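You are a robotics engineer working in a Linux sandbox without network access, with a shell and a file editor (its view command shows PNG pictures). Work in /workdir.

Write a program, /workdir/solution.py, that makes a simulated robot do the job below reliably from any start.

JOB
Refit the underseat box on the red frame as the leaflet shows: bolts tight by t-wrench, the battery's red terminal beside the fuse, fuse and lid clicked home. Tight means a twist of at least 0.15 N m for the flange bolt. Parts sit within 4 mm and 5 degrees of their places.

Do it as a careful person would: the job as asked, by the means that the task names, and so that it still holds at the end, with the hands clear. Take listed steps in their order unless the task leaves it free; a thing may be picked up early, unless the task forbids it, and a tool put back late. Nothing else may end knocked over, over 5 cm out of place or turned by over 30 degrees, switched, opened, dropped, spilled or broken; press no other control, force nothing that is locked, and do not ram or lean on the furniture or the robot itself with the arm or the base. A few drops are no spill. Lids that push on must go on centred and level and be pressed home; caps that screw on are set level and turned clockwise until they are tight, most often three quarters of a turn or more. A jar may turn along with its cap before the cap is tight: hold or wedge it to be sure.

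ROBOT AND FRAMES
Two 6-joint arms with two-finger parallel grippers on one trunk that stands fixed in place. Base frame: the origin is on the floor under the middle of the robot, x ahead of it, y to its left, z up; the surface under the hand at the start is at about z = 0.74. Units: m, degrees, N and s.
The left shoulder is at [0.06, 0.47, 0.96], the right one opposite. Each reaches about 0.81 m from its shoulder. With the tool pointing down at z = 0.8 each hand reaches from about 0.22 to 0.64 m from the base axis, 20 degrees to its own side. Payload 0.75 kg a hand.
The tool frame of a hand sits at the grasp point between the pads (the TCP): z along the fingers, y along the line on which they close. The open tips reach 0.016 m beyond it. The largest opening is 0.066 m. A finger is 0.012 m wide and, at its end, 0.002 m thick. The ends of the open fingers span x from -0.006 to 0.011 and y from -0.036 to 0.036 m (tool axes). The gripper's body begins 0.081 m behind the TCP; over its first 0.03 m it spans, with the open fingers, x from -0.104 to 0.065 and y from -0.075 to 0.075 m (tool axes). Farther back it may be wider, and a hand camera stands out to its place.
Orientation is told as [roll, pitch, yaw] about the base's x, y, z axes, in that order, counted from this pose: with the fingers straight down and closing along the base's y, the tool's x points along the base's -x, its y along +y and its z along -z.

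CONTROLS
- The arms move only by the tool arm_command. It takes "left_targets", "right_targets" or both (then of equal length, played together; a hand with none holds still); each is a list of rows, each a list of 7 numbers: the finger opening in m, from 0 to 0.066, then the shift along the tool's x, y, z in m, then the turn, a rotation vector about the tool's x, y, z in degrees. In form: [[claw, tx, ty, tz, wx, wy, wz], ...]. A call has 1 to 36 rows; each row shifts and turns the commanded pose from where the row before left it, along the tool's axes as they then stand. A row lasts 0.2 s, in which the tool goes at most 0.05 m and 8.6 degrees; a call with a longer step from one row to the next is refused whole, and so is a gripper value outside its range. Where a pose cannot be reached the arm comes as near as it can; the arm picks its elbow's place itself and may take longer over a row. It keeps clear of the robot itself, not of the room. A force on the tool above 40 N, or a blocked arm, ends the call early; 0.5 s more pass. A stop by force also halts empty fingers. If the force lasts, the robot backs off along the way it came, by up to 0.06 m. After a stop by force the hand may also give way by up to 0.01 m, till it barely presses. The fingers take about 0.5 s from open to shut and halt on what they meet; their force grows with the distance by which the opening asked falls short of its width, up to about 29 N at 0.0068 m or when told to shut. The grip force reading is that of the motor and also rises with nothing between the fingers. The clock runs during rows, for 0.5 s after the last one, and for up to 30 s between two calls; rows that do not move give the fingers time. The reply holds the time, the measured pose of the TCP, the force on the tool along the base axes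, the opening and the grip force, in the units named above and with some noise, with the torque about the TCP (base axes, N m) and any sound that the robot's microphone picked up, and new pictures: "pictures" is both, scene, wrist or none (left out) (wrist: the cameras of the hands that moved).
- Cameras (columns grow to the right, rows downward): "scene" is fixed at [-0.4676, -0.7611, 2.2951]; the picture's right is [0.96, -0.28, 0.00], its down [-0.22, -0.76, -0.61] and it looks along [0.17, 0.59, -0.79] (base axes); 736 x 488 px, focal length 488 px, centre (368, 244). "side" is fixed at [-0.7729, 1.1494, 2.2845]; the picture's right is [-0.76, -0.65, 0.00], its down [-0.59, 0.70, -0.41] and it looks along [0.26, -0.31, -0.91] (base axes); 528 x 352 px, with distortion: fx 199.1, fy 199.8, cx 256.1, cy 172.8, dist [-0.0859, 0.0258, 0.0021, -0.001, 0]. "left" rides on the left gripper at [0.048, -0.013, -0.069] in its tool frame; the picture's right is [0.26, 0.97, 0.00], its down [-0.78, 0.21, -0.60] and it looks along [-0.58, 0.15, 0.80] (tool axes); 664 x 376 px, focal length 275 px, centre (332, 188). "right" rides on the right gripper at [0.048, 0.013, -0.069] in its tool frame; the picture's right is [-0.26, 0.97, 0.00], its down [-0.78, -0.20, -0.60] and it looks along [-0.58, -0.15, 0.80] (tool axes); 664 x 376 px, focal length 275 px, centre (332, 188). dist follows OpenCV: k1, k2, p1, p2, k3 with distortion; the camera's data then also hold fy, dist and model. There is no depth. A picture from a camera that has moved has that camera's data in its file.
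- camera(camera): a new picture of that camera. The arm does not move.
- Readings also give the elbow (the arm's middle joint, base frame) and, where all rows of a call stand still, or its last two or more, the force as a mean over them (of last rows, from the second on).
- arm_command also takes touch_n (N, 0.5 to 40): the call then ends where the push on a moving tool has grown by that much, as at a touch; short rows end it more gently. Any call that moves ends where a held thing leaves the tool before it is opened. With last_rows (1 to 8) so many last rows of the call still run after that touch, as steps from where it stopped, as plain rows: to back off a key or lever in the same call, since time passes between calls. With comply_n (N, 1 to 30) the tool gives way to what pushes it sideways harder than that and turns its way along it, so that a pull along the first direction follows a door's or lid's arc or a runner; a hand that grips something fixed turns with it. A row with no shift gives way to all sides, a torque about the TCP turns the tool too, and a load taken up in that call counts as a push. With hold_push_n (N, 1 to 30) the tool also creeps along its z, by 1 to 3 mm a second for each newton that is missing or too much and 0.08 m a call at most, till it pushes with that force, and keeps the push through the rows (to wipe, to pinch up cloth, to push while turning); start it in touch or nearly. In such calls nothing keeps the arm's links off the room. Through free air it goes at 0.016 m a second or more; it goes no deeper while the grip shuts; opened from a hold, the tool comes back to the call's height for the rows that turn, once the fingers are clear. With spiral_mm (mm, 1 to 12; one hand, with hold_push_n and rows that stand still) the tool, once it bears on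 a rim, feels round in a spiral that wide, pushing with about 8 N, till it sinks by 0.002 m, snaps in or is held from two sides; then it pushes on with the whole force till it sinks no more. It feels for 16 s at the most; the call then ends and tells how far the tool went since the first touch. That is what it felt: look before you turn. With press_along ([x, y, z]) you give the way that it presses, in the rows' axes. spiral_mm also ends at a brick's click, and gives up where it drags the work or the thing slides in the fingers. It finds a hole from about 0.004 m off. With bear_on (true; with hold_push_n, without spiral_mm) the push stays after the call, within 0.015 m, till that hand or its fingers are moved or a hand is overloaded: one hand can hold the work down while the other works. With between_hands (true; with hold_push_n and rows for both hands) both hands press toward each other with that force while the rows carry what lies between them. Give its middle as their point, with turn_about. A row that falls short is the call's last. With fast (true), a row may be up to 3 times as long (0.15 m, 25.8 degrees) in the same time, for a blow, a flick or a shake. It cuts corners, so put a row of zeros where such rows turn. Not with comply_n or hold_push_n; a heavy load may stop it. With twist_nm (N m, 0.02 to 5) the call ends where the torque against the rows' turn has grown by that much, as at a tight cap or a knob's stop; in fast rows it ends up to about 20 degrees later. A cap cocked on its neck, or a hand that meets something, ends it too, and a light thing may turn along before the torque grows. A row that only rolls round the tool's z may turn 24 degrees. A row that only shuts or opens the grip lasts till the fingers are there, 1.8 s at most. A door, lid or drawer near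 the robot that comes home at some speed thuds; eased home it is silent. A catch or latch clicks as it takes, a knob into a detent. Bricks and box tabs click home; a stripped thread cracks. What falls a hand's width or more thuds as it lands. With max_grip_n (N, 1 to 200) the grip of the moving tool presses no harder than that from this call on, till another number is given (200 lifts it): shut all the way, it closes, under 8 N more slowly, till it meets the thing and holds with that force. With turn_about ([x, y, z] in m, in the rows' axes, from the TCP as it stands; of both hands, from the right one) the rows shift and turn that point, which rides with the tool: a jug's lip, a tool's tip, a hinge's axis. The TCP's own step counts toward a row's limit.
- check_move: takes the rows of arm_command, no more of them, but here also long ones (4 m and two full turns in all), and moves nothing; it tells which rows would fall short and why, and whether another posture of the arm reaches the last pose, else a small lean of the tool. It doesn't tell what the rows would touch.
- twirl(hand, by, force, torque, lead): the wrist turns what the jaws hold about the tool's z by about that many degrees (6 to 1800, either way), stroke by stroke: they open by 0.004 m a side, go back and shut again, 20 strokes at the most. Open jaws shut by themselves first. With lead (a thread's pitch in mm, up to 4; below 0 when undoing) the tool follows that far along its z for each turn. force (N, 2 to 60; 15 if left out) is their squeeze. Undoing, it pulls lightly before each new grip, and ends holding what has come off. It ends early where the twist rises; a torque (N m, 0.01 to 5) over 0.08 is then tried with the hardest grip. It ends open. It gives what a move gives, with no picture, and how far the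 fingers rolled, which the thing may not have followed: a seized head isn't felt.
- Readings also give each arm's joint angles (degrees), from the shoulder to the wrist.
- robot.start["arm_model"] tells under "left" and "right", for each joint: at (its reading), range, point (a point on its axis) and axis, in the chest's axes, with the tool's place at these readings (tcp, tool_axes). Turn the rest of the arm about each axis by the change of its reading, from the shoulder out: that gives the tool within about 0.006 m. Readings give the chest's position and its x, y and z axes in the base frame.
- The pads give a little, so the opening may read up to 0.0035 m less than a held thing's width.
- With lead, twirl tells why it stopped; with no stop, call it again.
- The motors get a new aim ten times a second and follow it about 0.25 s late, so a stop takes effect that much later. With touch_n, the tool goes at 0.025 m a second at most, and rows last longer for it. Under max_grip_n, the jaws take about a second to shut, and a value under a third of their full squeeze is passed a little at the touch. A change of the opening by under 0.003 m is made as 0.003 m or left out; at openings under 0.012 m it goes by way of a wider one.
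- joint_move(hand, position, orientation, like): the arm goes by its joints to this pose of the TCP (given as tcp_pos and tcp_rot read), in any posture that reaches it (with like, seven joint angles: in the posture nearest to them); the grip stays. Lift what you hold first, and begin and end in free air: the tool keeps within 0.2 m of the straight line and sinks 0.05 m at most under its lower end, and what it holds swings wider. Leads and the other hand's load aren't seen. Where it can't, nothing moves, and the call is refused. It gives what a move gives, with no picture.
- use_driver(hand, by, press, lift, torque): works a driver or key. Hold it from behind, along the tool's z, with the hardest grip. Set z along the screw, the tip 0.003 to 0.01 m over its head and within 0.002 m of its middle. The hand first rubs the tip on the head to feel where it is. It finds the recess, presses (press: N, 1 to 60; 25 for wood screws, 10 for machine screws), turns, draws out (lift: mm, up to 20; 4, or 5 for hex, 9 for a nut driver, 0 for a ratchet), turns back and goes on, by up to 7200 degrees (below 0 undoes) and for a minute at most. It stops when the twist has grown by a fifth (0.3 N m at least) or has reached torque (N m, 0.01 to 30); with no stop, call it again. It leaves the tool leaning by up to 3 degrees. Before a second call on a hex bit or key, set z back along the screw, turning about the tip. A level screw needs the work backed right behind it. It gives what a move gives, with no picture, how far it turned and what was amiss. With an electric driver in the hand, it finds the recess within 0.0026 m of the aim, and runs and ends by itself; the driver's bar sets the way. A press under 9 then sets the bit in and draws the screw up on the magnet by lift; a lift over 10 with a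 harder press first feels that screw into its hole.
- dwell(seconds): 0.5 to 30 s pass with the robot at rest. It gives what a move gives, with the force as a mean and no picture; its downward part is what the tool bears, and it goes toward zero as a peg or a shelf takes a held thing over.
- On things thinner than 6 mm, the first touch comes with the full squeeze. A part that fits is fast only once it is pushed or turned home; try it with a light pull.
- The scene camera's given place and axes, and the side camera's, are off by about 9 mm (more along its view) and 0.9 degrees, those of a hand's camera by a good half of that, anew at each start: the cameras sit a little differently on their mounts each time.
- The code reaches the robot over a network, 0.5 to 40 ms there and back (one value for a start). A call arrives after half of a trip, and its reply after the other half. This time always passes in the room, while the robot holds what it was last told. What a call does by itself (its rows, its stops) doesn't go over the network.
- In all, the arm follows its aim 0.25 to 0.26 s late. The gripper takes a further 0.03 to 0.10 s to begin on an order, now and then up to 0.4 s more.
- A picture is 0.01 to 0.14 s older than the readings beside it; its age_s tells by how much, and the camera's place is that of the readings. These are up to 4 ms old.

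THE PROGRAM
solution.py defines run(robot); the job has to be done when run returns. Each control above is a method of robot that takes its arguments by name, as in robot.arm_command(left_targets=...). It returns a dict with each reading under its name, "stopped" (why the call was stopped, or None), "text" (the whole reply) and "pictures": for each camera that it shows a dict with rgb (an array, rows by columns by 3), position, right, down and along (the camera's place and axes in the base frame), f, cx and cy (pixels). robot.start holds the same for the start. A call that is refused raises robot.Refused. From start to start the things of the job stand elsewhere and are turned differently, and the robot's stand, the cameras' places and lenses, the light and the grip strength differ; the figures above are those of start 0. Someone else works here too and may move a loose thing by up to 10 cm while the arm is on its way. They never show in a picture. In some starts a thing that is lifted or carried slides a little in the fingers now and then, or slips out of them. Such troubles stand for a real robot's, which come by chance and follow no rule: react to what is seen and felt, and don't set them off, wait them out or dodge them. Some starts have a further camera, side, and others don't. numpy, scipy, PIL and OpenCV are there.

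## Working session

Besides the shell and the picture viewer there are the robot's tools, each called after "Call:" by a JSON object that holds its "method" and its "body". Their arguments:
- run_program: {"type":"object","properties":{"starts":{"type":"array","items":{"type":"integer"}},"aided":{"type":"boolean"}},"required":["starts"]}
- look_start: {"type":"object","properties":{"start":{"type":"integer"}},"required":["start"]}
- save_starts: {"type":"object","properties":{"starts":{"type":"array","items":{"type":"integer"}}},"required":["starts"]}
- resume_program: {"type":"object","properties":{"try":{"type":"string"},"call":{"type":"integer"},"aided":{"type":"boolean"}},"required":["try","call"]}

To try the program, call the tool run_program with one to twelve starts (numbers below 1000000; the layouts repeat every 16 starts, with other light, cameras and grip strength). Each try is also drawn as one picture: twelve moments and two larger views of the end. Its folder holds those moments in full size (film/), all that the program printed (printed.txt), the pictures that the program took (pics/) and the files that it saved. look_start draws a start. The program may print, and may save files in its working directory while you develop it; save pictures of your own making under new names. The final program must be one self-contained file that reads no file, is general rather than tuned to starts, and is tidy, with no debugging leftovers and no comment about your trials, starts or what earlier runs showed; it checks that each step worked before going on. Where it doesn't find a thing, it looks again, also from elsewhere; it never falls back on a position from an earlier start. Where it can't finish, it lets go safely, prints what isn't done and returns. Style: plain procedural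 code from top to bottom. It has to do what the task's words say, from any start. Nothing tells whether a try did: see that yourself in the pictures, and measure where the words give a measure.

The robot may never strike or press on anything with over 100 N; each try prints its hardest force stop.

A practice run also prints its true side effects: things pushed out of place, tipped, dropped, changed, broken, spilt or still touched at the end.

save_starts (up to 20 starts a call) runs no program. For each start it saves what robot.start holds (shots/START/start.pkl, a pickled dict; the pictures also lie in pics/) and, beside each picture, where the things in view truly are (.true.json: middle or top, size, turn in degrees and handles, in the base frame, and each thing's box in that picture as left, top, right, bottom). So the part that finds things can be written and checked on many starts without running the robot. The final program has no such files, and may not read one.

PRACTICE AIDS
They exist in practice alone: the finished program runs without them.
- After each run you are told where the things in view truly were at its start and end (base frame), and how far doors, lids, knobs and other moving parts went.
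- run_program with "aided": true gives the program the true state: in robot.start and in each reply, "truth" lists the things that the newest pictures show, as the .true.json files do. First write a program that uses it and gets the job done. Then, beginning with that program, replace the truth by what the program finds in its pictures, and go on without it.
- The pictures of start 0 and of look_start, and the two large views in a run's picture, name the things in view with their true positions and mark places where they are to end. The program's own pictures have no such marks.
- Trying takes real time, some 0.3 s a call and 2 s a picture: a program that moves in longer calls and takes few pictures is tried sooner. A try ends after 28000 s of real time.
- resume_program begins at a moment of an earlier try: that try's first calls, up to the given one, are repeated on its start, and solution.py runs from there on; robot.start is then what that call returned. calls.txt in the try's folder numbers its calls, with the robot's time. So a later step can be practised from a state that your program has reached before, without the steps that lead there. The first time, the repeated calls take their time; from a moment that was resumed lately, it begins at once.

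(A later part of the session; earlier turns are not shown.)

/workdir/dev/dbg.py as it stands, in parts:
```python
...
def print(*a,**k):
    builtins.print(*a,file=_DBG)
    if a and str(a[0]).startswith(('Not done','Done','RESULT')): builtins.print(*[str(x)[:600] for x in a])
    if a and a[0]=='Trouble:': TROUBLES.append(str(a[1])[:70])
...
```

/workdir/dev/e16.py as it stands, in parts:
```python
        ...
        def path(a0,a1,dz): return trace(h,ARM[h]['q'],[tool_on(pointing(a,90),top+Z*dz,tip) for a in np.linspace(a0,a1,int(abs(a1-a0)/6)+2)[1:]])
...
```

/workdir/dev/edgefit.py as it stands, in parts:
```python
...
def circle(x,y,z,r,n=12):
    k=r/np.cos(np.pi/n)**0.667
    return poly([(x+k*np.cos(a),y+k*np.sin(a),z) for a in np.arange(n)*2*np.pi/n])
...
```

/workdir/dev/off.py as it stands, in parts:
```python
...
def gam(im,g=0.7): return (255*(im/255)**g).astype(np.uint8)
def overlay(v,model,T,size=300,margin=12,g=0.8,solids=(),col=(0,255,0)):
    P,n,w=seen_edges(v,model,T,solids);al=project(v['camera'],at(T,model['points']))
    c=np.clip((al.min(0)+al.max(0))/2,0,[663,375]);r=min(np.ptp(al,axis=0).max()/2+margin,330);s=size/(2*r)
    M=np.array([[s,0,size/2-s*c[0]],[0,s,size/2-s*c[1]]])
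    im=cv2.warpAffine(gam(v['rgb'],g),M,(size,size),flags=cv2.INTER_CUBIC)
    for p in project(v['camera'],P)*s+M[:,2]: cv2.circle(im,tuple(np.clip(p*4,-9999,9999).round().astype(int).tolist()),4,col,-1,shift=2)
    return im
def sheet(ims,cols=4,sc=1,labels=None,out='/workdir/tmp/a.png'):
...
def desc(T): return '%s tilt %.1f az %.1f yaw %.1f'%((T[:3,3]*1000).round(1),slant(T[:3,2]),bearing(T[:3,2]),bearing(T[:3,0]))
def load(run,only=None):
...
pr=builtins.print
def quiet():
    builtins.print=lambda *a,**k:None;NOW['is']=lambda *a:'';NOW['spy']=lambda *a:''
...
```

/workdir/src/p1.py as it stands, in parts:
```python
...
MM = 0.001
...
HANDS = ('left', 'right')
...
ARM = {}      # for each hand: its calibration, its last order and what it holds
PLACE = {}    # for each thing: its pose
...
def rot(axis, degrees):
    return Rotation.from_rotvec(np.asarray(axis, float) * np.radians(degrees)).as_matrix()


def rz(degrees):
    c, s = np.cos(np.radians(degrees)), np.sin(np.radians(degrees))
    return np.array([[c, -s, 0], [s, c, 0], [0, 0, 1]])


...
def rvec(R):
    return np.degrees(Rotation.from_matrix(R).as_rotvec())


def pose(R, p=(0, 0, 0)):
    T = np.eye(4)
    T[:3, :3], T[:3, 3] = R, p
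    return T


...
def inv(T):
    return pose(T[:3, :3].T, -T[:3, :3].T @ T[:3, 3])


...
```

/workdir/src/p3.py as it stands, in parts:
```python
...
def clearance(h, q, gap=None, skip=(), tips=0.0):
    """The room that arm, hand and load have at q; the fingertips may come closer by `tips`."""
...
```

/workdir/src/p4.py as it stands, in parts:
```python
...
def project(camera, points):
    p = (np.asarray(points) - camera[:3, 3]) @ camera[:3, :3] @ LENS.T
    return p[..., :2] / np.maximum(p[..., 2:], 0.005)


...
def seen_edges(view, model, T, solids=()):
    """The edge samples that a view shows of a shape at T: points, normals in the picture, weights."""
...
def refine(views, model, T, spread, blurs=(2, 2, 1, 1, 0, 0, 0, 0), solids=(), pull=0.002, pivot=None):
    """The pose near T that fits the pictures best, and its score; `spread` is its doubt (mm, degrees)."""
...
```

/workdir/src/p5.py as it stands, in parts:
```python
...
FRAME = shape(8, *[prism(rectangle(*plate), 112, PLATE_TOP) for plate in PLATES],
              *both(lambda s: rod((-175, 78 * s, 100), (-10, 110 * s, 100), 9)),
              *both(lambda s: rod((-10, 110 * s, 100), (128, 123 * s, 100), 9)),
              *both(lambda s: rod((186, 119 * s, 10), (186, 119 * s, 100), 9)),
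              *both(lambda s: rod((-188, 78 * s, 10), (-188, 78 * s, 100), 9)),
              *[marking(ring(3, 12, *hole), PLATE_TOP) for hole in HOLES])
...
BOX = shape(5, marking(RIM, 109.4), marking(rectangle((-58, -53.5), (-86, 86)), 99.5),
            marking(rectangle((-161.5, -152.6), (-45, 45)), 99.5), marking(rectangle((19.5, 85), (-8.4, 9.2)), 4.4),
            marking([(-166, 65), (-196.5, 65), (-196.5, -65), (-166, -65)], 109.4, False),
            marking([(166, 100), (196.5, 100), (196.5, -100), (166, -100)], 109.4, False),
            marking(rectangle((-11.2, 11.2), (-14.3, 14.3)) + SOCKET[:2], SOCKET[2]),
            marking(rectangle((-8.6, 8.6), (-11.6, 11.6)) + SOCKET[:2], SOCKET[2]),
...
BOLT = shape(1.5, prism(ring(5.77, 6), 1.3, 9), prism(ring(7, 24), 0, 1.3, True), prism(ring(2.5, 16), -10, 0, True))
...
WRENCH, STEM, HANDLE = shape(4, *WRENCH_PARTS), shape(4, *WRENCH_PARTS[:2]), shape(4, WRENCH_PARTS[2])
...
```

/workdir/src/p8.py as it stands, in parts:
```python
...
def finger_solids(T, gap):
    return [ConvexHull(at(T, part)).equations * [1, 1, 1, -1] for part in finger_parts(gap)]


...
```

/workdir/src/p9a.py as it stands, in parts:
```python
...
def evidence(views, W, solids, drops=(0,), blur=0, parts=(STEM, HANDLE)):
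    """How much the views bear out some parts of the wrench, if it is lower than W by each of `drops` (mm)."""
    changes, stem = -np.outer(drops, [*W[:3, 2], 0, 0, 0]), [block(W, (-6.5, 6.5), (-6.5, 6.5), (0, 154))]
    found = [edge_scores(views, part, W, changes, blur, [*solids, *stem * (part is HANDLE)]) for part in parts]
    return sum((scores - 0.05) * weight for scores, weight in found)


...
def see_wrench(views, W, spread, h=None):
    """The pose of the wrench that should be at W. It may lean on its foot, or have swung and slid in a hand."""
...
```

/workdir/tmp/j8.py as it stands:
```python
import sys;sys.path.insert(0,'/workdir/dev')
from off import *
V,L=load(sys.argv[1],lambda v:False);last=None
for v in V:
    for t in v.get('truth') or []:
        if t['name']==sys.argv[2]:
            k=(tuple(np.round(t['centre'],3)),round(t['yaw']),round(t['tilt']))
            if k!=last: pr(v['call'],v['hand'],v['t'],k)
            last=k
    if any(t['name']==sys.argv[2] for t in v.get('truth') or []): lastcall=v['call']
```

```bash
cd /workdir; grep -v 'settle' runs/063_start9/debug.txt | sed -n '/tightening bolt 3/,$p' | grep -v 'stroke [0-9] \|stroke 1[0-2]' | awk '!/^   wrench/ || NR>0' | tail -62 | cut -c1-190
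```

```text
   tight? 1 19
   [1263 arm_command] stopped in row 5 (right hand): the torque grew by the amount asked; the commanded pose is now the measured one
   pulled False 17 55 0.0089 [-0.18, 0.09, 0.25]
   wrench [ 308.5 -282.5  867.2] tilt 0.4 az 20.0 yaw -143.1 0.5 | TRUE off [-0.9 -0.3  1.2] yaw 37 tilt 0
   tight? 2 32
== step 10 tightening bolt 4 call 1278 t 2661.3 cpu 317 pics 348 12:26:46
   sweep -47.89250703996913 96.10749296003087
   wrench [ 480.7 -279.7  945.7] tilt 1.5 az -122.9 yaw -156.9 0.45 | TRUE off [-1.5 -0.6 -0.3] yaw 24 tilt 2
   watch [1.1 0.7 0.1] 0.18 [np.float64(0.194)]
   wrench [ 479.6 -282.3  903.4] tilt 1.0 az -176.8 yaw -164.2 0.5 | TRUE off [-0.8 -0.3  0.3] yaw 17 tilt 1
   enter 0 0 0 [-3.2 -2.   8. ] tilt 1.4 az 20.7 yaw 0.2 | TRUE off [-0.3 -0.9  0.8] yaw 17 tilt 1
   wrench [ 473.8 -283.1  882.8] tilt 1.9 az 8.5 yaw -163.9 0.5 | TRUE off [-1.4 -0.7  0.7] yaw 17 tilt 2
   enter -0.6 0 0 [-0.5 -0.   1.2] tilt 0.2 az -18.6 yaw 0.1 | TRUE off [-1.1 -0.5  1.1] yaw 17 tilt 0
   wrench [ 478.8 -282.6  872.8] tilt 0.8 az 18.5 yaw -162.9 0.54 | TRUE off [-1.1 -0.3  1.8] yaw 17 tilt 1
   wrench [ 478.1 -282.8  873.9] tilt 1.4 az -38.2 yaw -94.9 0.55 | TRUE off [-0.3 -2.1  2.9] yaw -94 tilt 0
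   wrench [ 478.3 -283.   870.9] tilt 0.3 az -3.1 yaw -17.3 0.57 | TRUE off [-1.3 -1.   0.9] yaw 163 tilt 0
   wrench [ 477.5 -282.3  873.2] tilt 1.2 az -31.8 yaw 54.6 0.57 | TRUE off [-1.1 -1.2  3.1] yaw 54 tilt 0
   wrench [ 477.9 -282.7  870.7] tilt 0.1 az 37.8 yaw 121.0 0.59 | TRUE off [-2.  -0.6  0.7] yaw -59 tilt 0
   wrench [ 478.3 -282.9  869.7] tilt 0.2 az -20.1 yaw -170.4 0.6 | TRUE off [-1.4 -1.   0.7] yaw -171 tilt 0
   wrench [ 477.9 -282.3  872.1] tilt 1.2 az -47.7 yaw -103.1 0.54 | TRUE off [-1.  -1.5  3.1] yaw 77 tilt 0
   wrench [ 478.2 -282.7  871. ] tilt 0.1 az -79.7 yaw -35.6 0.56 | TRUE off [-1.8 -0.8  2. ] yaw -36 tilt 0
   wrench [ 477.9 -282.2  873.4] tilt 1.9 az -44.5 yaw 30.9 0.56 | TRUE off [-0.2 -2.2  5.3] yaw -150 tilt 0
   wrench [ 477.8 -282.5  872.2] tilt 1.3 az -37.2 yaw 102.1 0.58 | TRUE off [-0.7 -1.6  4.2] yaw 103 tilt 0
   wrench [ 478.1 -282.2  870.4] tilt 0.8 az -53.2 yaw 171.3 0.56 | TRUE off [-1.2 -1.1  2.4] yaw -9 tilt 0
   wrench [ 478.  -282.2  867.9] tilt 0.3 az -54.7 yaw -114.8 0.59 | TRUE off [-1.8 -0.6 -0.1] yaw -115 tilt 0
   wrench [ 478.2 -282.6  872.1] tilt 1.8 az -4.5 yaw -40.1 0.59 | TRUE off [-1.3 -0.8  5.1] yaw 140 tilt 1
   wrench [ 478.2 -282.4  867.5] tilt 0.2 az -37.7 yaw 29.3 0.58 | TRUE off [-1.6 -0.6  0.5] yaw 30 tilt 0
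   wrench [ 477.9 -282.2  867.9] tilt 0.7 az -50.3 yaw 101.8 0.58 | TRUE off [-1.5 -1.   0.9] yaw -77 tilt 0
   stroke 13 107 114 0.0059
   wrench [ 478.2 -282.2  867.7] tilt 0.4 az -52.5 yaw 171.1 0.57 | TRUE off [-1.5 -0.6  1.7] yaw 171 tilt 0
   stroke 14 111 114 0.0067
   wrench [ 478.2 -283.   867.7] tilt 0.4 az -43.4 yaw 99.0 0.58 | TRUE off [-1.3 -1.4  1.7] yaw 100 tilt 0
   stroke 15 72 114 0.0059
   wrench [ 477.5 -283.   867. ] tilt 0.4 az 4.9 yaw 99.2 0.57 | TRUE off [-1.9 -1.   1. ] yaw 100 tilt 0
   wrench [ 482.4 -280.8  944.1] tilt 1.1 az -142.0 yaw 39.6 0.45 | TRUE off [-1.9 -0.7  0.1] yaw 40 tilt 1
   watch [-3.  -1.   0.8] 0.08 [np.float64(0.174)]
   wrench [ 475.3 -281.5  891. ] tilt 2.3 az -3.0 yaw 44.2 0.42 | TRUE off [-3.4 -0.6 -7.1] yaw 44 tilt 0
   enter 0 0 0 [-0.4 -0.7  0.2] tilt 0.4 az 84.8 yaw -0.0 | TRUE off [-3.5 -1.  -7.8] yaw 44 tilt 3
   [1424 arm_command] heard: thud
   wrench [ 479.1 -284.3  862.3] tilt 1.4 az -50.8 yaw 86.9 0.14 | TRUE off [ -1.6  -3.9 -11.7] yaw 44 tilt 3
   wrench [ 479.1 -284.3  862.3] tilt 1.4 az -50.8 yaw 86.9 0.14 | TRUE off [ -1.6  -3.9 -11.7] yaw 44 tilt 3
 ['traced', 'tighten', 'engage', 'see_bar', 'see_wrench']
Trouble: the wrench is not seen
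   wrench [ 479.5 -283.5  871.2] tilt 1.4 az 6.6 yaw 97.8 0.09 | TRUE off [-0.6 -1.3 -2.8] yaw 44 tilt 3
   wrench [ 479.  -283.7  861.3] tilt 9.2 az 64.1 yaw 95.0 0.12 | TRUE off [  2.7  10.2 -13.7] yaw 44 tilt 3
 ['traced', 'tighten', 'get_wrench', 'see_wrench']
Trouble: the wrench is not seen
   wrench [ 479.5 -283.2  856.1] tilt 12.4 az 134.7 yaw 85.3 0.08 | TRUE off [-14.9  11.3 -19.8] yaw 44 tilt 3
   wrench [ 479.5 -283.2  856.1] tilt 12.4 az 134.7 yaw 85.3 0.08 | TRUE off [-14.9  11.3 -19.8] yaw 44 tilt 3
 ['traced', 'tighten', 'get_wrench', 'see_wrench']
Trouble: the wrench is not seen
   wrench [ 480.3 -281.1  854.5] tilt 11.0 az -137.4 yaw 83.1 0.07 | TRUE off [-13.2  -9.7 -21. ] yaw 44 tilt 3
   wrench [ 480.3 -281.1  854.5] tilt 11.0 az -137.4 yaw 83.1 0.07 | TRUE off [-13.2  -9.7 -21. ] yaw 44 tilt 3
 ['traced', 'tighten', 'get_wrench', 'see_wrench']
Trouble: the wrench is not seen
   wrench [ 477.5 -281.7  871.7] tilt 0.3 az 64.2 yaw 89.9 0.1 | none
   wrench [ 477.5 -281.7  871.7] tilt 0.3 az 64.2 yaw 89.9 0.1 | none
 ['traced', 'tighten', 'get_wrench', 'see_wrench']
Trouble: the wrench is not seen
== step -1 end call 1467 t 3079.9 cpu 346 pics 397 12:30:41
Not done: tightening bolt 4, the wrench back in its stand, the battery, the fuse, the lid
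RESULT t 3081.8 cpu 346 calls 1469 pics 397 troubles ['the right arm was stopped in row 6 (right hand): the force on the tool', 'the wrench is not seen', 'the wrench is not seen', 'the wrenc
```

```bash
cd /workdir; export OMP_NUM_THREADS=1; python tmp/j8.py 063_start9 'short t-wrench' | tail -12; cat > tmp/k6.py <<'E'
import sys;sys.path.insert(0,'/workdir/dev')
from off import *
quiet()
V,L=load('063_start9',lambda v:1405<v['call']<1445)
V=[v for v in V if 'rgb' in v]
pr([(v['call'],v['hand']) for v in V])
sheet([gam(v['rgb']) for v in V[:12]],3,0.7,[v['call'] for v in V])
E
python tmp/k6.py; ls runs/063_start9/fail*
```

```text
1361 right 2837.1 ((np.float64(0.48), np.float64(-0.282), np.float64(0.95)), -9, 0)
1366 right 2849.7 ((np.float64(0.48), np.float64(-0.282), np.float64(0.95)), -115, 0)
1371 right 2862.2 ((np.float64(0.482), np.float64(-0.282), np.float64(0.949)), 140, 1)
1376 right 2874.6 ((np.float64(0.48), np.float64(-0.282), np.float64(0.949)), 30, 0)
1381 right 2887.3 ((np.float64(0.48), np.float64(-0.282), np.float64(0.949)), -77, 0)
1386 right 2899.7 ((np.float64(0.48), np.float64(-0.282), np.float64(0.948)), 171, 0)
1391 right 2912.1 ((np.float64(0.48), np.float64(-0.282), np.float64(0.948)), 100, 0)
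1402 left 2935.3 ((np.float64(0.483), np.float64(-0.281), np.float64(1.025)), 40, 1)
1405 left 2947.3 ((np.float64(0.483), np.float64(-0.281), np.float64(1.026)), 40, 1)
1411 left 2966.6 ((np.float64(0.482), np.float64(-0.281), np.float64(0.98)), 44, 0)
1422 right 2976.9 ((np.float64(0.482), np.float64(-0.282), np.float64(0.956)), 44, 3)
1428 right 2989.6 ((np.float64(0.601), np.float64(-0.449), np.float64(0.747)), 102, 92)
[(1406, 'right'), (1411, 'left'), (1412, 'left'), (1413, 'right'), (1422, 'right'), (1428, 'right'), (1433, 'right'), (1435, 'right'), (1437, 'right'), (1442, 'right'), (1444, 'right')]
runs/063_start9/fail_1428.pkl
runs/063_start9/fail_1437.pkl
runs/063_start9/fail_1446.pkl
runs/063_start9/fail_1455.pkl
runs/063_start9/fail_1464.pkl
runs/063_start9/fail_168.pkl
```

View /workdir/tmp/a.png

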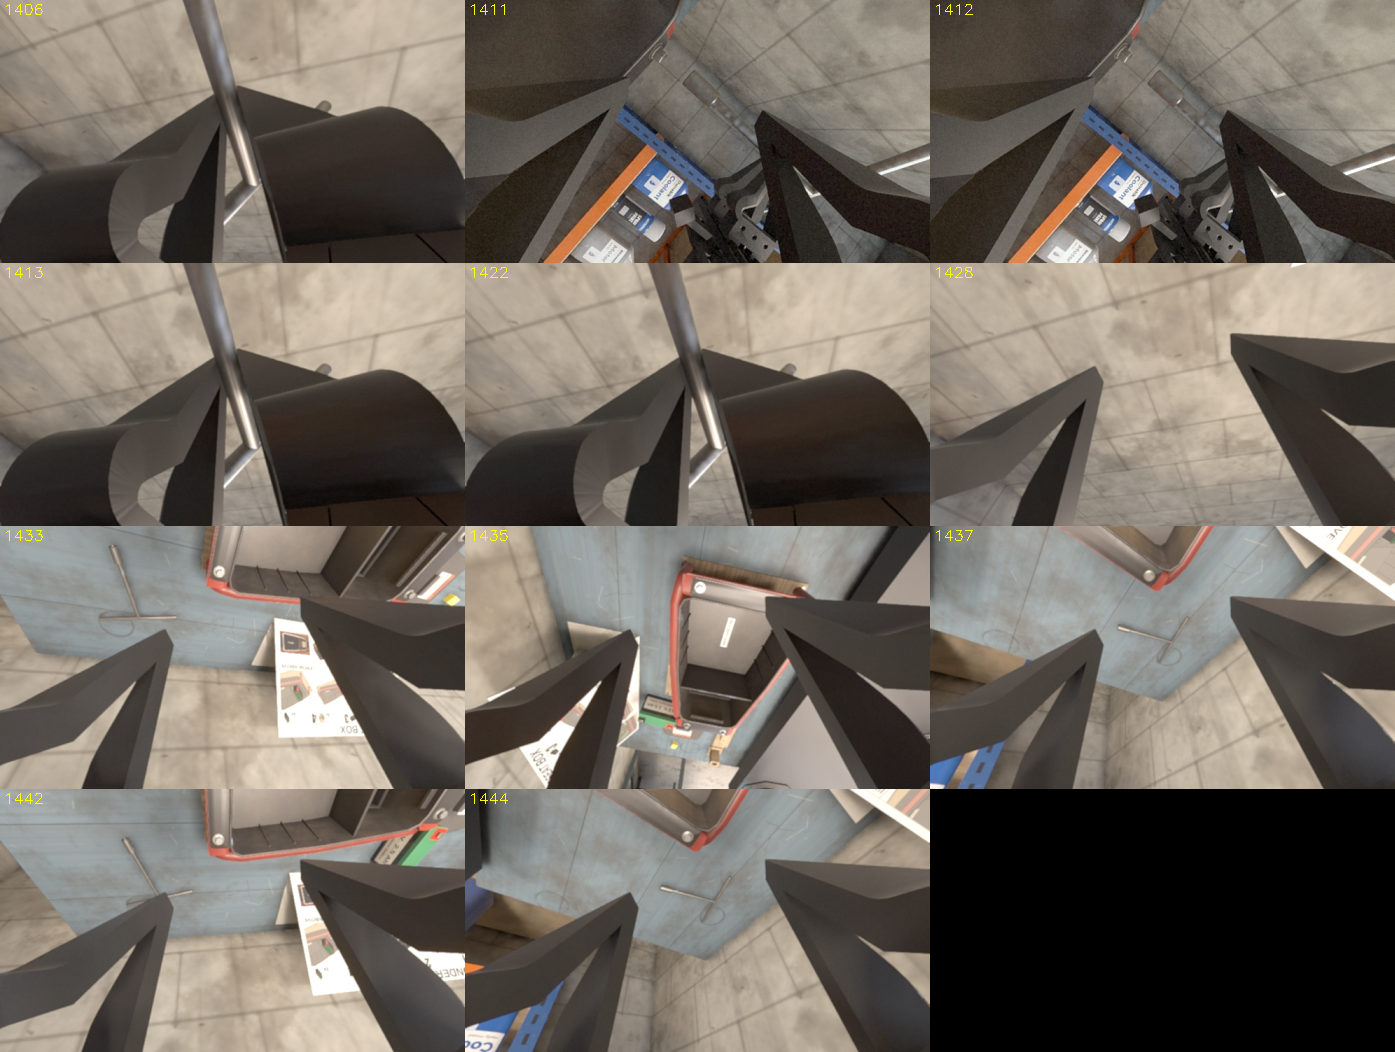

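```bash
cd /workdir; export OMP_NUM_THREADS=1; cat tmp/g7.py | head -50; cat > tmp/k7.py <<'E'
import glob,re,numpy as np
rows=[]
for f in sorted(glob.glob('/workdir/runs/06[0-9]*/debug.txt')):
    L=[l for l in open(f) if 'settle' not in l]
    for i,l in enumerate(L):
        if l.startswith('   enter') :
            j=i-1
            if L[j].startswith('   wrench'):
                m=re.search(r' (\S+) \| TRUE off \[(.*?)\]',L[j])
                if m: rows.append((f.split('/')[3],i,float(m[1]),*map(float,m[2].split()),L[j-1].strip()[:40] if 'watch' in L[j-1] else ''))
z=np.array([r[5] for r in rows]);print(len(z),np.percentile(z,[0,1,5,25,50,75,95,99,100]))
for r in rows:
    if abs(r[5])>2.6: print(r)
E
python tmp/k7.py
```

```text
import sys;sys.path.insert(0,'/workdir/dev')
from off import *
import off
S=pickle.load(open('/workdir/tmp/wr.pkl','rb'));quiet()
bad=[];t0=time.process_time();E=[]
mode=sys.argv[1];R=np.random.default_rng(1)
for run,c,views,W in S:
    if (len(views)==1)!=(mode=='open'): continue
    sol=();barseen=True
    if mode=='open': W0=about(W[:3,3],rot([*R.uniform(-4,4,2),0],R.random()<0.3))@W@pose(rz(R.uniform(-90,90)));a=([1,1,1,1,1,3],)
    else:
        barseen=views[1]['camera'][2,3]>W[2,3]+0.2
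        T=views[0]['tool'];off.here=lambda h:T;off.opening=lambda h:views[0]['gap'];sol=finger_solids(T,views[0]['gap'])
        k=float(sys.argv[2])
        W0=about(at(T,[PAD[0],0,SHAFT[1]]),rot(T[:3,1],k*R.uniform(-20,20)))@W@pose(rz(R.uniform(-5,5)),k*Z*R.uniform(0,0.03));a=([1.5,1.5,2,1.5,1.5,4*barseen],'left')
    try: P=see_wrench(views,W0,*a)
    except Failed: P=W0@up(0.1)
    e=wrap(bearing(P[:3,0])-bearing(W[:3,0]),180)*barseen;dz=(P-W)[2,3]*1000;E.append((e,dz,slant(P[:3,2])))
    if abs(e)>4 or abs(dz)>5 or slant(P[:3,2])>3.5:
        Q=refine(views,WRENCH,W,[1.5,1.5,1.5,1,1,1],solids=sol)[0]
        pr(mode,run,c,barseen,'e %.0f dz %.1f tilt %.0f'%(e,dz,slant(P[:3,2])),evidence(views,P,sol),evidence(views,Q,sol));bad.append((views,W,P))
pr('\n',mode,len(E),len(bad),np.median(np.abs(E),0),'cpu',time.process_time()-t0)
if bad: sheet([overlay(v,WRENCH,P,250) for views,W,P in bad[:12] for v in views],6,out='/workdir/tmp/a_%s.png'%mode)
345 [-18.2    -2.968  -1.8    -0.9    -0.2     0.5     1.58    2.3     4.9  ]
('060_start10', 203, 0.42, 2.9, -0.9, 4.9, 'watch [-2.1 -2.6 -2.8] 0.24 [np.float64(')
('060_start10', 305, 0.21, 3.3, -0.6, -18.2, 'watch [-0.2  0.2 -1.9] 0.17 [np.float64(')
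('062_start1', 300, 0.5, -0.2, -0.8, -2.7, 'watch [-1.  -0.3 -1.4] 0.13 [np.float64(')
('062_start1', 302, 0.52, 1.2, -0.6, -3.1, '')
('062_start6', 299, 0.29, 0.3, 0.5, -3.3, '')
('063_start14', 214, 0.46, 2.3, -1.1, 3.0, '')
('063_start5', 313, 0.35, 4.4, -4.0, -2.7, '')
('063_start5', 342, 0.5, -1.0, 0.2, -2.8, 'watch [-0.1 -1.9 -3.1] 0.26 [np.float64(')
('063_start9', 369, 0.42, -3.4, -0.6, -7.1, 'watch [-3.  -1.   0.8] 0.08 [np.float64(')
```

```bash
cd /workdir; export OMP_NUM_THREADS=1; cat > tmp/k8.py <<'E'
import sys;sys.path.insert(0,'/workdir/dev')
from off import *
import off
quiet()
V,L=load('063_start9',lambda v:1400<v['call']<1414)
V=[v for v in V if 'rgb' in v];pr([(v['call'],v['hand']) for v in V])
own,oth=V[-1],V[-2];T=own['tool'];off.here=lambda h:T;off.opening=lambda h:own['gap'];sol=finger_solids(T,own['gap'])
o2=V[2]
I=inv(o2['tool'])@pose(rz(39.6),np.array([482.4,-280.8,944.1])*MM)
W=refine([V[0],V[1],V[2]],WRENCH,o2['tool']@I,[1.5,1.5,1.5,1,1,1],solids=finger_solids(o2['tool'],own['gap']))[0];pr(desc(W))
W=T@inv(o2['tool'])@W;pr('prior',desc(W))
views=[own,oth]
out=[]
for k in range(4):
    P=see_wrench(views,W,[1.5,1.5,2,1.5,1.5,0],'right');pr(desc(P),evidence(views,P,sol),[evidence([v],P,sol,parts=[p]) for v in views for p in (STEM,HANDLE)])
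Q=refine(views,WRENCH,W,[1,1,1,.5,.5,.5],solids=sol)[0];pr(desc(Q),evidence(views,Q,sol),[evidence([v],Q,sol,parts=[p]) for v in views for p in (STEM,HANDLE)])
B=pose(rz(44.2)@rot(Y,2.3),np.array([475.3,-281.5,891])*MM);B=pose(rot(Y,2.3)@rz(44.2),B[:3,3]);pr(desc(B),evidence(views,B,sol))
sheet([overlay(v,WRENCH,X_,450,solids=sol) for X_ in (W,Q,B) for v in views],2)
E
python tmp/k8.py
```

```text
[(1402, 'left'), (1405, 'left'), (1406, 'right'), (1411, 'left'), (1412, 'left'), (1413, 'right')]
[ 482.5 -280.8  944.6] tilt 1.3 az -152.7 yaw 40.0
prior [ 481.6 -281.8  899.3] tilt 0.6 az -176.0 yaw 44.6
[ 475.2 -281.2  890.7] tilt 2.5 az -5.8 yaw 44.7 [225.9037] [array([84.3403]), array([-0.5389]), array([73.203]), array([68.8992])]
[ 475.2 -281.4  890.9] tilt 2.5 az -4.6 yaw 44.7 [225.8866] [array([83.574]), array([-0.6152]), array([75.0017]), array([67.926])]
[ 475.2 -281.6  890.7] tilt 2.4 az -0.2 yaw 44.6 [225.7799] [array([85.2266]), array([0.2959]), array([71.4633]), array([68.794])]
[ 475.3 -281.9  890.7] tilt 2.5 az 2.6 yaw 44.6 [225.6083] [array([84.5182]), array([0.8933]), array([71.596]), array([68.6008])]
[ 481.2 -281.6  897.9] tilt 0.3 az -129.2 yaw 44.3 [119.7635] [array([79.6103]), array([2.4852]), array([-5.1637]), array([42.8317])]
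[ 475.3 -281.5  891. ] tilt 2.3 az 0.0 yaw 44.2 [222.6839]
```

View /workdir/tmp/a.png

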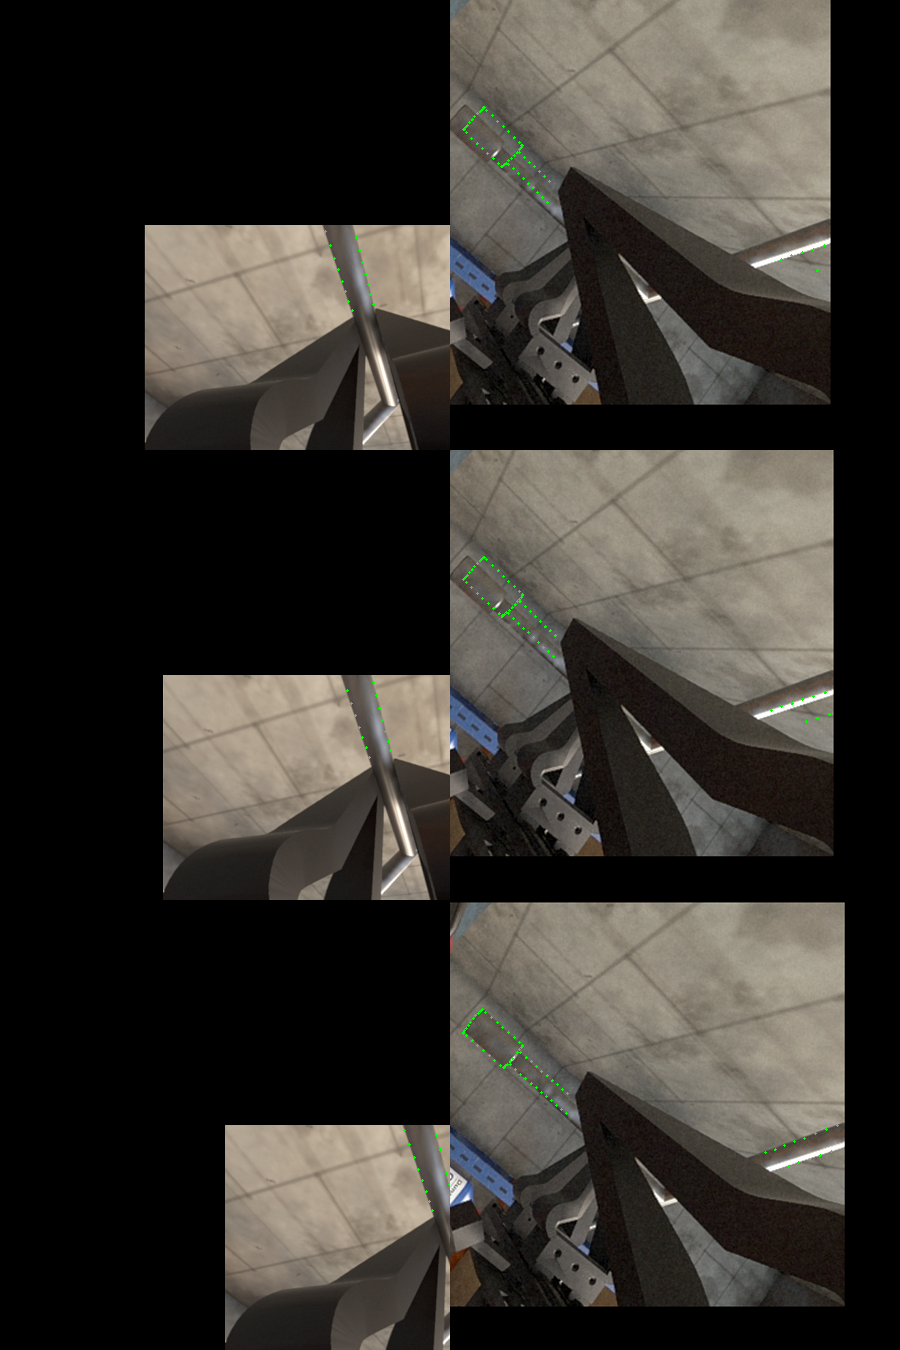

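```bash
cd /workdir; export OMP_NUM_THREADS=1; cat > tmp/k8.py <<'E'
import sys;sys.path.insert(0,'/workdir/dev')
from off import *
import off
quiet()
V,L=load('063_start9',lambda v:1400<v['call']<1414)
V=[v for v in V if 'rgb' in v]
for v in V: pr(v['call'],v['hand'],v['q'].round(1),v['camera'][:3,3],desc(v['tool']))
for i in range(1405,1414):
    c,kw,r=L[i];pr(i+1,c,[k for k in kw],r['t'],r['left_tcp_pos'],r['left_tcp_rot'],np.delete(r['left_joint angles'],2),r['left_wrist_force'],r['left_ft_torque'])
for h in HANDS: pr(ARM[h]['offsets'],ARM[h]['bias'],rvec(ARM[h]['base'][:3,:3]))
v=V[-2]
pr(clearance('left',v['q'],0.066,('other arm','wrench')))
im=gam(v['rgb']).copy()
for m,T in((BOX,PLACE['box']),(BOLT,PLACE['bolt 4']),(FRAME,PLACE['frame'])):
    for p in project(v['camera'],seen_edges(v,m,T)[0]): cv2.circle(im,tuple(np.clip(p*4,-9999,9999).round().astype(int).tolist()),3,(0,255,0),-1,shift=2)
sheet([gam(v['rgb'])[:250,:500],im[:250,:500]],1,2.4)
E
python tmp/k8.py
```

```text
1402 left [ -51.4   37.5   49.4  -59.2   20.9 -127.4] [ 0.4562 -0.0678  1.2024] [ 459.7 -129.9 1146.7] tilt 98.9 az -72.2 yaw -39.4
1405 left [-67.6  30.4  51.6  42.8  28.4 123.3] [ 0.3701 -0.0776  1.2373] [ 393.6 -129.9 1176.6] tilt 105.4 az -45.9 yaw -11.0
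1406 right [ 42.9   3.5 127.4  59.8 -59.3 -37.6] [ 0.4101 -0.2632  1.0141] [ 477.9 -281.7 1059.4] tilt 90.1 az -5.6 yaw 116.9
1411 left [-62.3  60.3  45.   84.    1.6 -21.9] [ 0.4332 -0.1196  0.9087] [ 440.4 -202.5  916.5] tilt 107.6 az -57.8 yaw 40.1
1412 left [-62.3  60.3  45.   84.    1.6 -21.9] [ 0.4332 -0.1196  0.9087] [ 440.4 -202.5  916.5] tilt 107.6 az -57.8 yaw 40.1
1413 right [ 40.7   8.3 132.3  49.1 -60.6 -26.1] [ 0.4087 -0.2694  0.9693] [ 478.2 -281.9 1014.1] tilt 90.6 az -1.0 yaw -145.9
```

View /workdir/tmp/a.png

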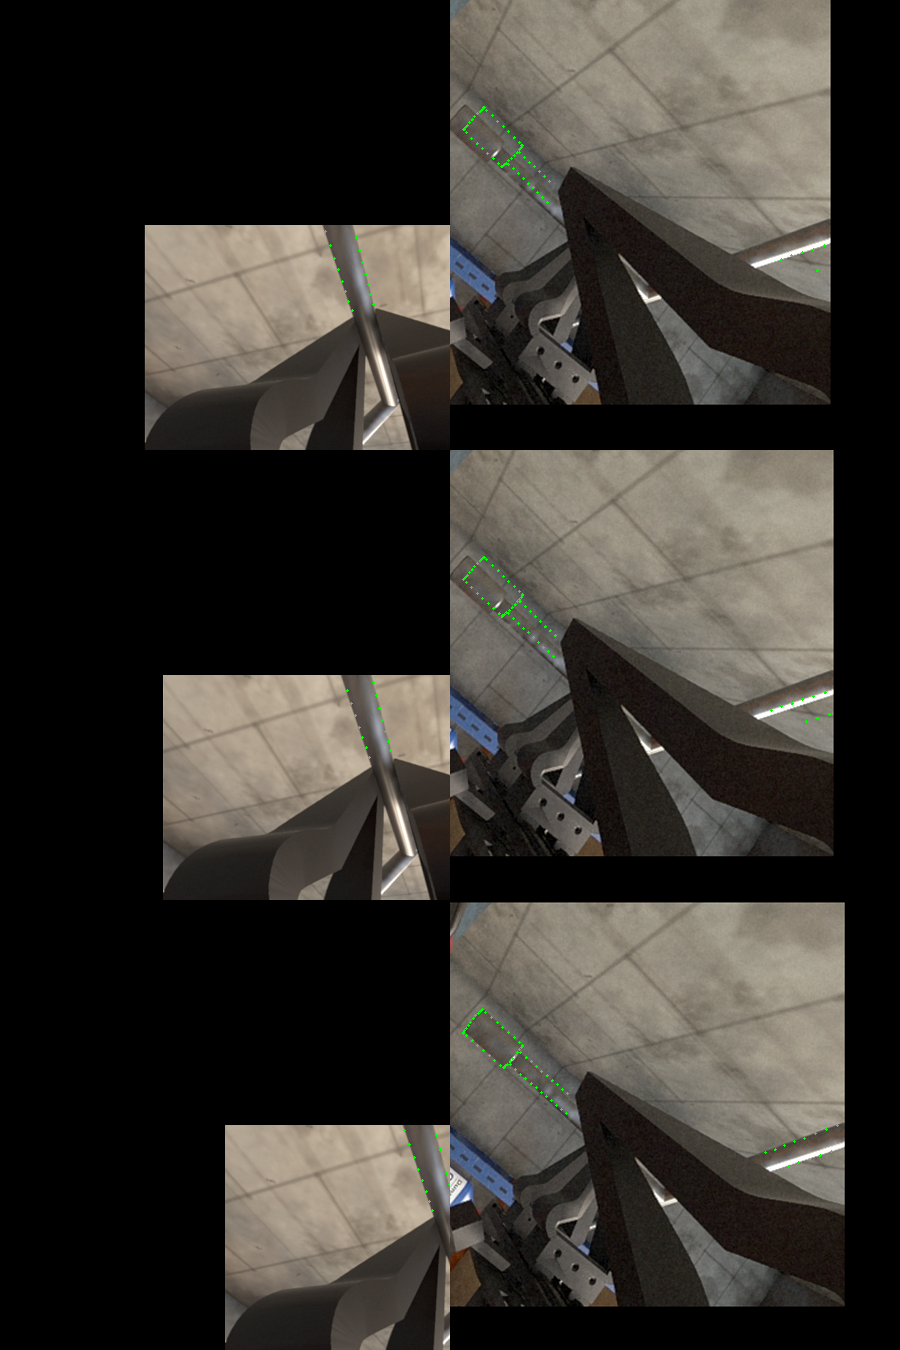

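```bash
cd /workdir; grep -v 'settle' runs/063_start0/debug.txt | sed -n '/starting bolt 3/,/starting bolt 4/p' | grep -v 'see battery\|see lid' | cut -c1-170 | head -70
```

```text
== step 5 starting bolt 3 call 426 t 925.5 cpu 179 pics 148 12:08:55
   ring [ 0.4 -1.  -0.9] 0.5
   see bolt 3 [388.9 483.  754.8] tilt 99.9 az -108.4 yaw 83.0 0.55 | TRUE off [ 1.1 -0.5 -0.1] yaw -108 tilt 100
   pre bolt 3 left [386.  474.4 765.2] tilt 140.1 az 71.6 yaw -108.4 [ 0.2 -0.  -0.1] 0.31 | TRUE off [ 1.3 -0.6 -0.1] yaw -108 tilt 100
   hold bolt 3 [-0.1  0.1 -0.2] tilt 4.4 az -175.2 yaw -0.0 0.33 0.0126 tilt 95 | TRUE off [ 1.3 -0.  -0.4] yaw -136 tilt 100
   put down bolt 3 [285.  464.6 747.8] tilt 106.0 az -80.0 yaw 100.0
   see bolt 3 [279.7 465.3 746.7] tilt 104.5 az -76.0 yaw 37.5 0.55 | TRUE off [ 1.6  0.7 -0.2] yaw -138 tilt 107
   pre bolt 3 left [282.1 455.7 756.3] tilt 135.5 az 104.0 yaw -76.0 [ 0.1 -0.8 -0.1] 0.32 | TRUE off [ 1.7 -0.1 -0.3] yaw -138 tilt 107
   hold bolt 3 [-0.1  0.3 -0.9] tilt 3.2 az -24.1 yaw 0.1 0.37 0.0126 tilt 107 | TRUE off [1.1 0.7 0.3] yaw -138 tilt 106
   put down bolt 3 [285.  464.6 747.8] tilt 106.0 az -80.0 yaw 100.0
   see bolt 3 [282.8 464.5 746.3] tilt 103.4 az -76.8 yaw 35.4 0.57 | TRUE off [ 0.7 -0.1 -0.6] yaw -142 tilt 106
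   pre bolt 3 left [285.1 455.  756.1] tilt 136.6 az 103.2 yaw -76.8 [-0.5  0.9  0. ] 0.34 | TRUE off [ 0.3  0.8 -0.6] yaw -142 tilt 106
   hold bolt 3 [-0.6 -0.2 -0.3] tilt 0.9 az 65.1 yaw -0.0 0.38 0.0126 tilt 103 | TRUE off [ 0.7  1.4 -0.8] yaw -142 tilt 105
   hold bolt 3 [ 0.1 -0.1  0.2] tilt 4.2 az 177.5 yaw 0.0 0.43 0.0126 tilt 4 | TRUE off [ 0.7 -0.5 -1. ] yaw -166 tilt 2
   put down bolt 3 [285.  464.6 747.8] tilt 106.0 az -80.0 yaw 100.0
   see bolt 3 [286.2 464.5 747. ] tilt 106.9 az -80.5 yaw 35.7 0.55 | TRUE off [ 1.1 -0.1  0.1] yaw -144 tilt 107
   pre bolt 3 left [287.9 454.3 756.1] tilt 133.1 az 99.5 yaw -80.5 [-0.4  0.3 -0.1] 0.33 | TRUE off [0.7 0.2 0. ] yaw -144 tilt 107
   hold bolt 3 [ 0.1  0.1 -0.3] tilt 1.4 az -96.2 yaw -0.0 0.39 0.0126 tilt 106 | TRUE off [ 0.7  0.5 -0.3] yaw -145 tilt 106
   put down bolt 3 [285.  464.6 747.8] tilt 106.0 az -80.0 yaw 100.0
   see bolt 3 [283.8 464.4 746.9] tilt 104.8 az -74.7 yaw 41.2 0.49 | TRUE off [ 0.7 -0.1  0. ] yaw -143 tilt 106
   pre bolt 3 left [286.5 454.9 756.4] tilt 135.2 az 105.3 yaw -74.7 [-0.1 -0.5 -0.1] 0.32 | TRUE off [ 0.6 -0.6 -0.1] yaw -143 tilt 106
   hold bolt 3 [ 0.2  0.1 -0.6] tilt 2.6 az -75.6 yaw 0.0 0.4 0.0126 tilt 105 | TRUE off [0.6 0.7 0.1] yaw -143 tilt 106
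   put down bolt 3 [285.  464.6 747.8] tilt 106.0 az -80.0 yaw 100.0
   see bolt 3 [283.5 464.6 747.1] tilt 103.3 az -77.7 yaw 37.0 0.57 | TRUE off [0.4 0.1 0.2] yaw -143 tilt 106
   pre bolt 3 left [285.6 455.2 756.8] tilt 136.7 az 102.3 yaw -77.7 [ 0.4 -0.9 -0.1] 0.31 | TRUE off [ 0.8 -0.8  0.1] yaw -143 tilt 106
   hold bolt 3 [-0.3  0.2 -0.8] tilt 0.4 az 47.7 yaw -0.0 0.38 0.0126 tilt 103 | TRUE off [ 1.9 -0.7 -0.7] yaw -145 tilt 105
   hold bolt 3 [ 0.2 -0.  -0.5] tilt 1.3 az -115.0 yaw -0.0 0.45 0.0126 tilt 1 | TRUE off [ 0.6  0.5 -0.3] yaw -164 tilt 2
   put down bolt 3 [285.  464.6 747.8] tilt 106.0 az -80.0 yaw 100.0
 ['traced', 'start_bolt', 'fetch']
Trouble: the bolt 3 could not be brought into a good grip
   ring [ 0.6 -0.8 -1. ] 0.51
   see bolt 3 [284.5 464.7 747. ] tilt 103.2 az -77.3 yaw 35.6 0.55 | TRUE off [0.4 0.2 0.1] yaw -142 tilt 107
   pre bolt 3 left [286.6 455.3 756.8] tilt 136.8 az 102.7 yaw -77.3 [-0.  -0.7 -0.1] 0.33 | TRUE off [ 0.4 -0.5  0. ] yaw -142 tilt 107
   hold bolt 3 [-0.   0.3 -0.6] tilt 1.7 az -89.0 yaw 0.0 0.41 0.0126 tilt 103 | TRUE off [ 0.8  0.2 -0.1] yaw -147 tilt 103
   put down bolt 3 [285.  464.6 747.8] tilt 106.0 az -80.0 yaw 100.0
   see bolt 3 [283.7 464.8 746.6] tilt 104.3 az -78.5 yaw 34.4 0.57 | TRUE off [ 0.7  0.2 -0.2] yaw -143 tilt 106
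   pre bolt 3 left [285.7 455.1 756.2] tilt 135.7 az 101.5 yaw -78.5 [ 0.   0.1 -0. ] 0.33 | TRUE off [ 0.7  0.4 -0.3] yaw -143 tilt 106
   hold bolt 3 [-0.2 -0.1 -0.3] tilt 2.4 az 58.9 yaw -0.0 0.37 0.0126 tilt 105 | TRUE off [ 0.7  0.3 -0.4] yaw -143 tilt 106
   hold bolt 3 [-0.   0.4  0. ] tilt 3.0 az -104.6 yaw -0.0 0.44 0.0126 tilt 3 | TRUE off [ 1.2 -0.1 -0.7] yaw -165 tilt 1
   put down bolt 3 [285.  464.6 747.8] tilt 106.0 az -80.0 yaw 100.0
   see bolt 3 [283.6 465.5 746.9] tilt 108.1 az -79.4 yaw 39.5 0.56 | TRUE off [ 1.5 -0.   0.1] yaw -142 tilt 107
   pre bolt 3 left [285.6 455.2 755.9] tilt 131.9 az 100.6 yaw -79.4 [-0.3  0.2 -0. ] 0.33 | TRUE off [1.3 0.1 0.1] yaw -142 tilt 107
   hold bolt 3 [ 0.5 -0.2 -0.4] tilt 3.1 az 153.3 yaw 0.1 0.38 0.0126 tilt 105 | TRUE off [1.2 1.1 0. ] yaw -143 tilt 105
   hold bolt 3 [-0.1  0.2  0. ] tilt 1.7 az -128.6 yaw -0.0 0.48 0.0126 tilt 2 | TRUE off [ 0.5  0.  -1. ] yaw -166 tilt 0
   put down bolt 3 [285.  464.6 747.8] tilt 106.0 az -80.0 yaw 100.0
   see bolt 3 [285.2 463.6 746.7] tilt 104.1 az -80.7 yaw 33.6 0.56 | TRUE off [ 1.1  0.1 -0.2] yaw -143 tilt 107
   pre bolt 3 left [286.7 454.  756.3] tilt 135.9 az 99.3 yaw -80.7 [ 0.3  0.1 -0.1] 0.34 | TRUE off [ 1.4  0.2 -0.3] yaw -143 tilt 107
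   hold bolt 3 [ 0.3  0.2 -0.6] tilt 1.2 az -21.7 yaw 0.0 0.37 0.0126 tilt 105 | TRUE off [ 1.1  1.2 -0.4] yaw -143 tilt 106
   put down bolt 3 [285.  464.6 747.8] tilt 106.0 az -80.0 yaw 100.0
   see bolt 3 [284.1 464.9 746.9] tilt 102.1 az -75.9 yaw 34.3 0.55 | TRUE off [1.  0.4 0.1] yaw -143 tilt 106
   pre bolt 3 left [286.5 455.7 756.9] tilt 137.9 az 104.1 yaw -75.9 [ 0.3 -0.8 -0.1] 0.34 | TRUE off [ 1.4 -0.5 -0. ] yaw -143 tilt 106
   hold bolt 3 [-0.7 -0.  -0.6] tilt 0.3 az -154.7 yaw -0.0 0.41 0.0126 tilt 102 | TRUE off [ 1.2 -0.7  0.1] yaw -149 tilt 103
   hold bolt 3 [-0.   0.1 -0.2] tilt 1.7 az -99.4 yaw -0.0 0.44 0.0126 tilt 2 | TRUE off [ 0.8 -0.2 -0.8] yaw -160 tilt 2
   put down bolt 3 [285.  464.6 747.8] tilt 106.0 az -80.0 yaw 100.0
   see bolt 3 [285.2 465.1 746.8] tilt 103.8 az -81.2 yaw 30.7 0.55 | TRUE off [ 1.2  0.5 -0.1] yaw -144 tilt 107
   pre bolt 3 left [286.7 455.4 756.5] tilt 136.2 az 98.8 yaw -81.2 [-0.2 -0.1 -0.1] 0.34 | TRUE off [ 0.9  0.4 -0.2] yaw -144 tilt 107
   hold bolt 3 [-0.2 -0.   0.1] tilt 4.1 az -172.6 yaw -0.0 0.39 0.0126 tilt 99 | TRUE off [0.9 0.6 0.1] yaw -156 tilt 98
   put down bolt 3 [285.  464.6 747.8] tilt 106.0 az -80.0 yaw 100.0
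 ['traced', 'start_bolt', 'fetch']
Trouble: the bolt 3 could not be brought into a good grip
   ring [ 0.6 -0.8 -1.1] 0.53
   see bolt 3 [285.4 463.9 746.6] tilt 104.6 az -81.0 yaw 33.1 0.56 | TRUE off [ 1.4  0.4 -0.3] yaw -145 tilt 106
   pre bolt 3 left [287.  454.1 756.1] tilt 135.4 az 99.0 yaw -81.0 [-0.1  0.2 -0. ] 0.34 | TRUE off [ 1.3  0.6 -0.3] yaw -145 tilt 106
   hold bolt 3 [-0.2 -0.1 -0.7] tilt 0.8 az -160.2 yaw -0.0 0.41 0.0126 tilt 104 | TRUE off [0.5 1.1 0.1] yaw -149 tilt 104
   hold bolt 3 [-0.1  0.1  0.1] tilt 0.6 az -101.9 yaw -0.0 0.46 0.0126 tilt 0 | TRUE off [ 0.6 -0.5 -1.4] yaw -162 tilt 1
   enter 0 0 0 [ 0.5 -0.3  1.2] tilt 0.3 az 137.4 yaw -0.1 | TRUE off [ 0.5 -0.6 -0.4] yaw -162 tilt 2
   turned [ 0.4 -0.5 -1.7] tilt 0.2 az 177.6 yaw -54.9 | TRUE off [ 0.5 -0.6 -2.3] yaw 159 tilt 0
   started [ 0.   0.1 -0.3] tilt 3.1 az -168.2 yaw 39.9 0.31 | TRUE off [ 0.1 -0.  -0.9] yaw 159 tilt 0
== step 6 starting bolt 4 call 732 t 1672.4 cpu 309 pics 223 12:17:05
```

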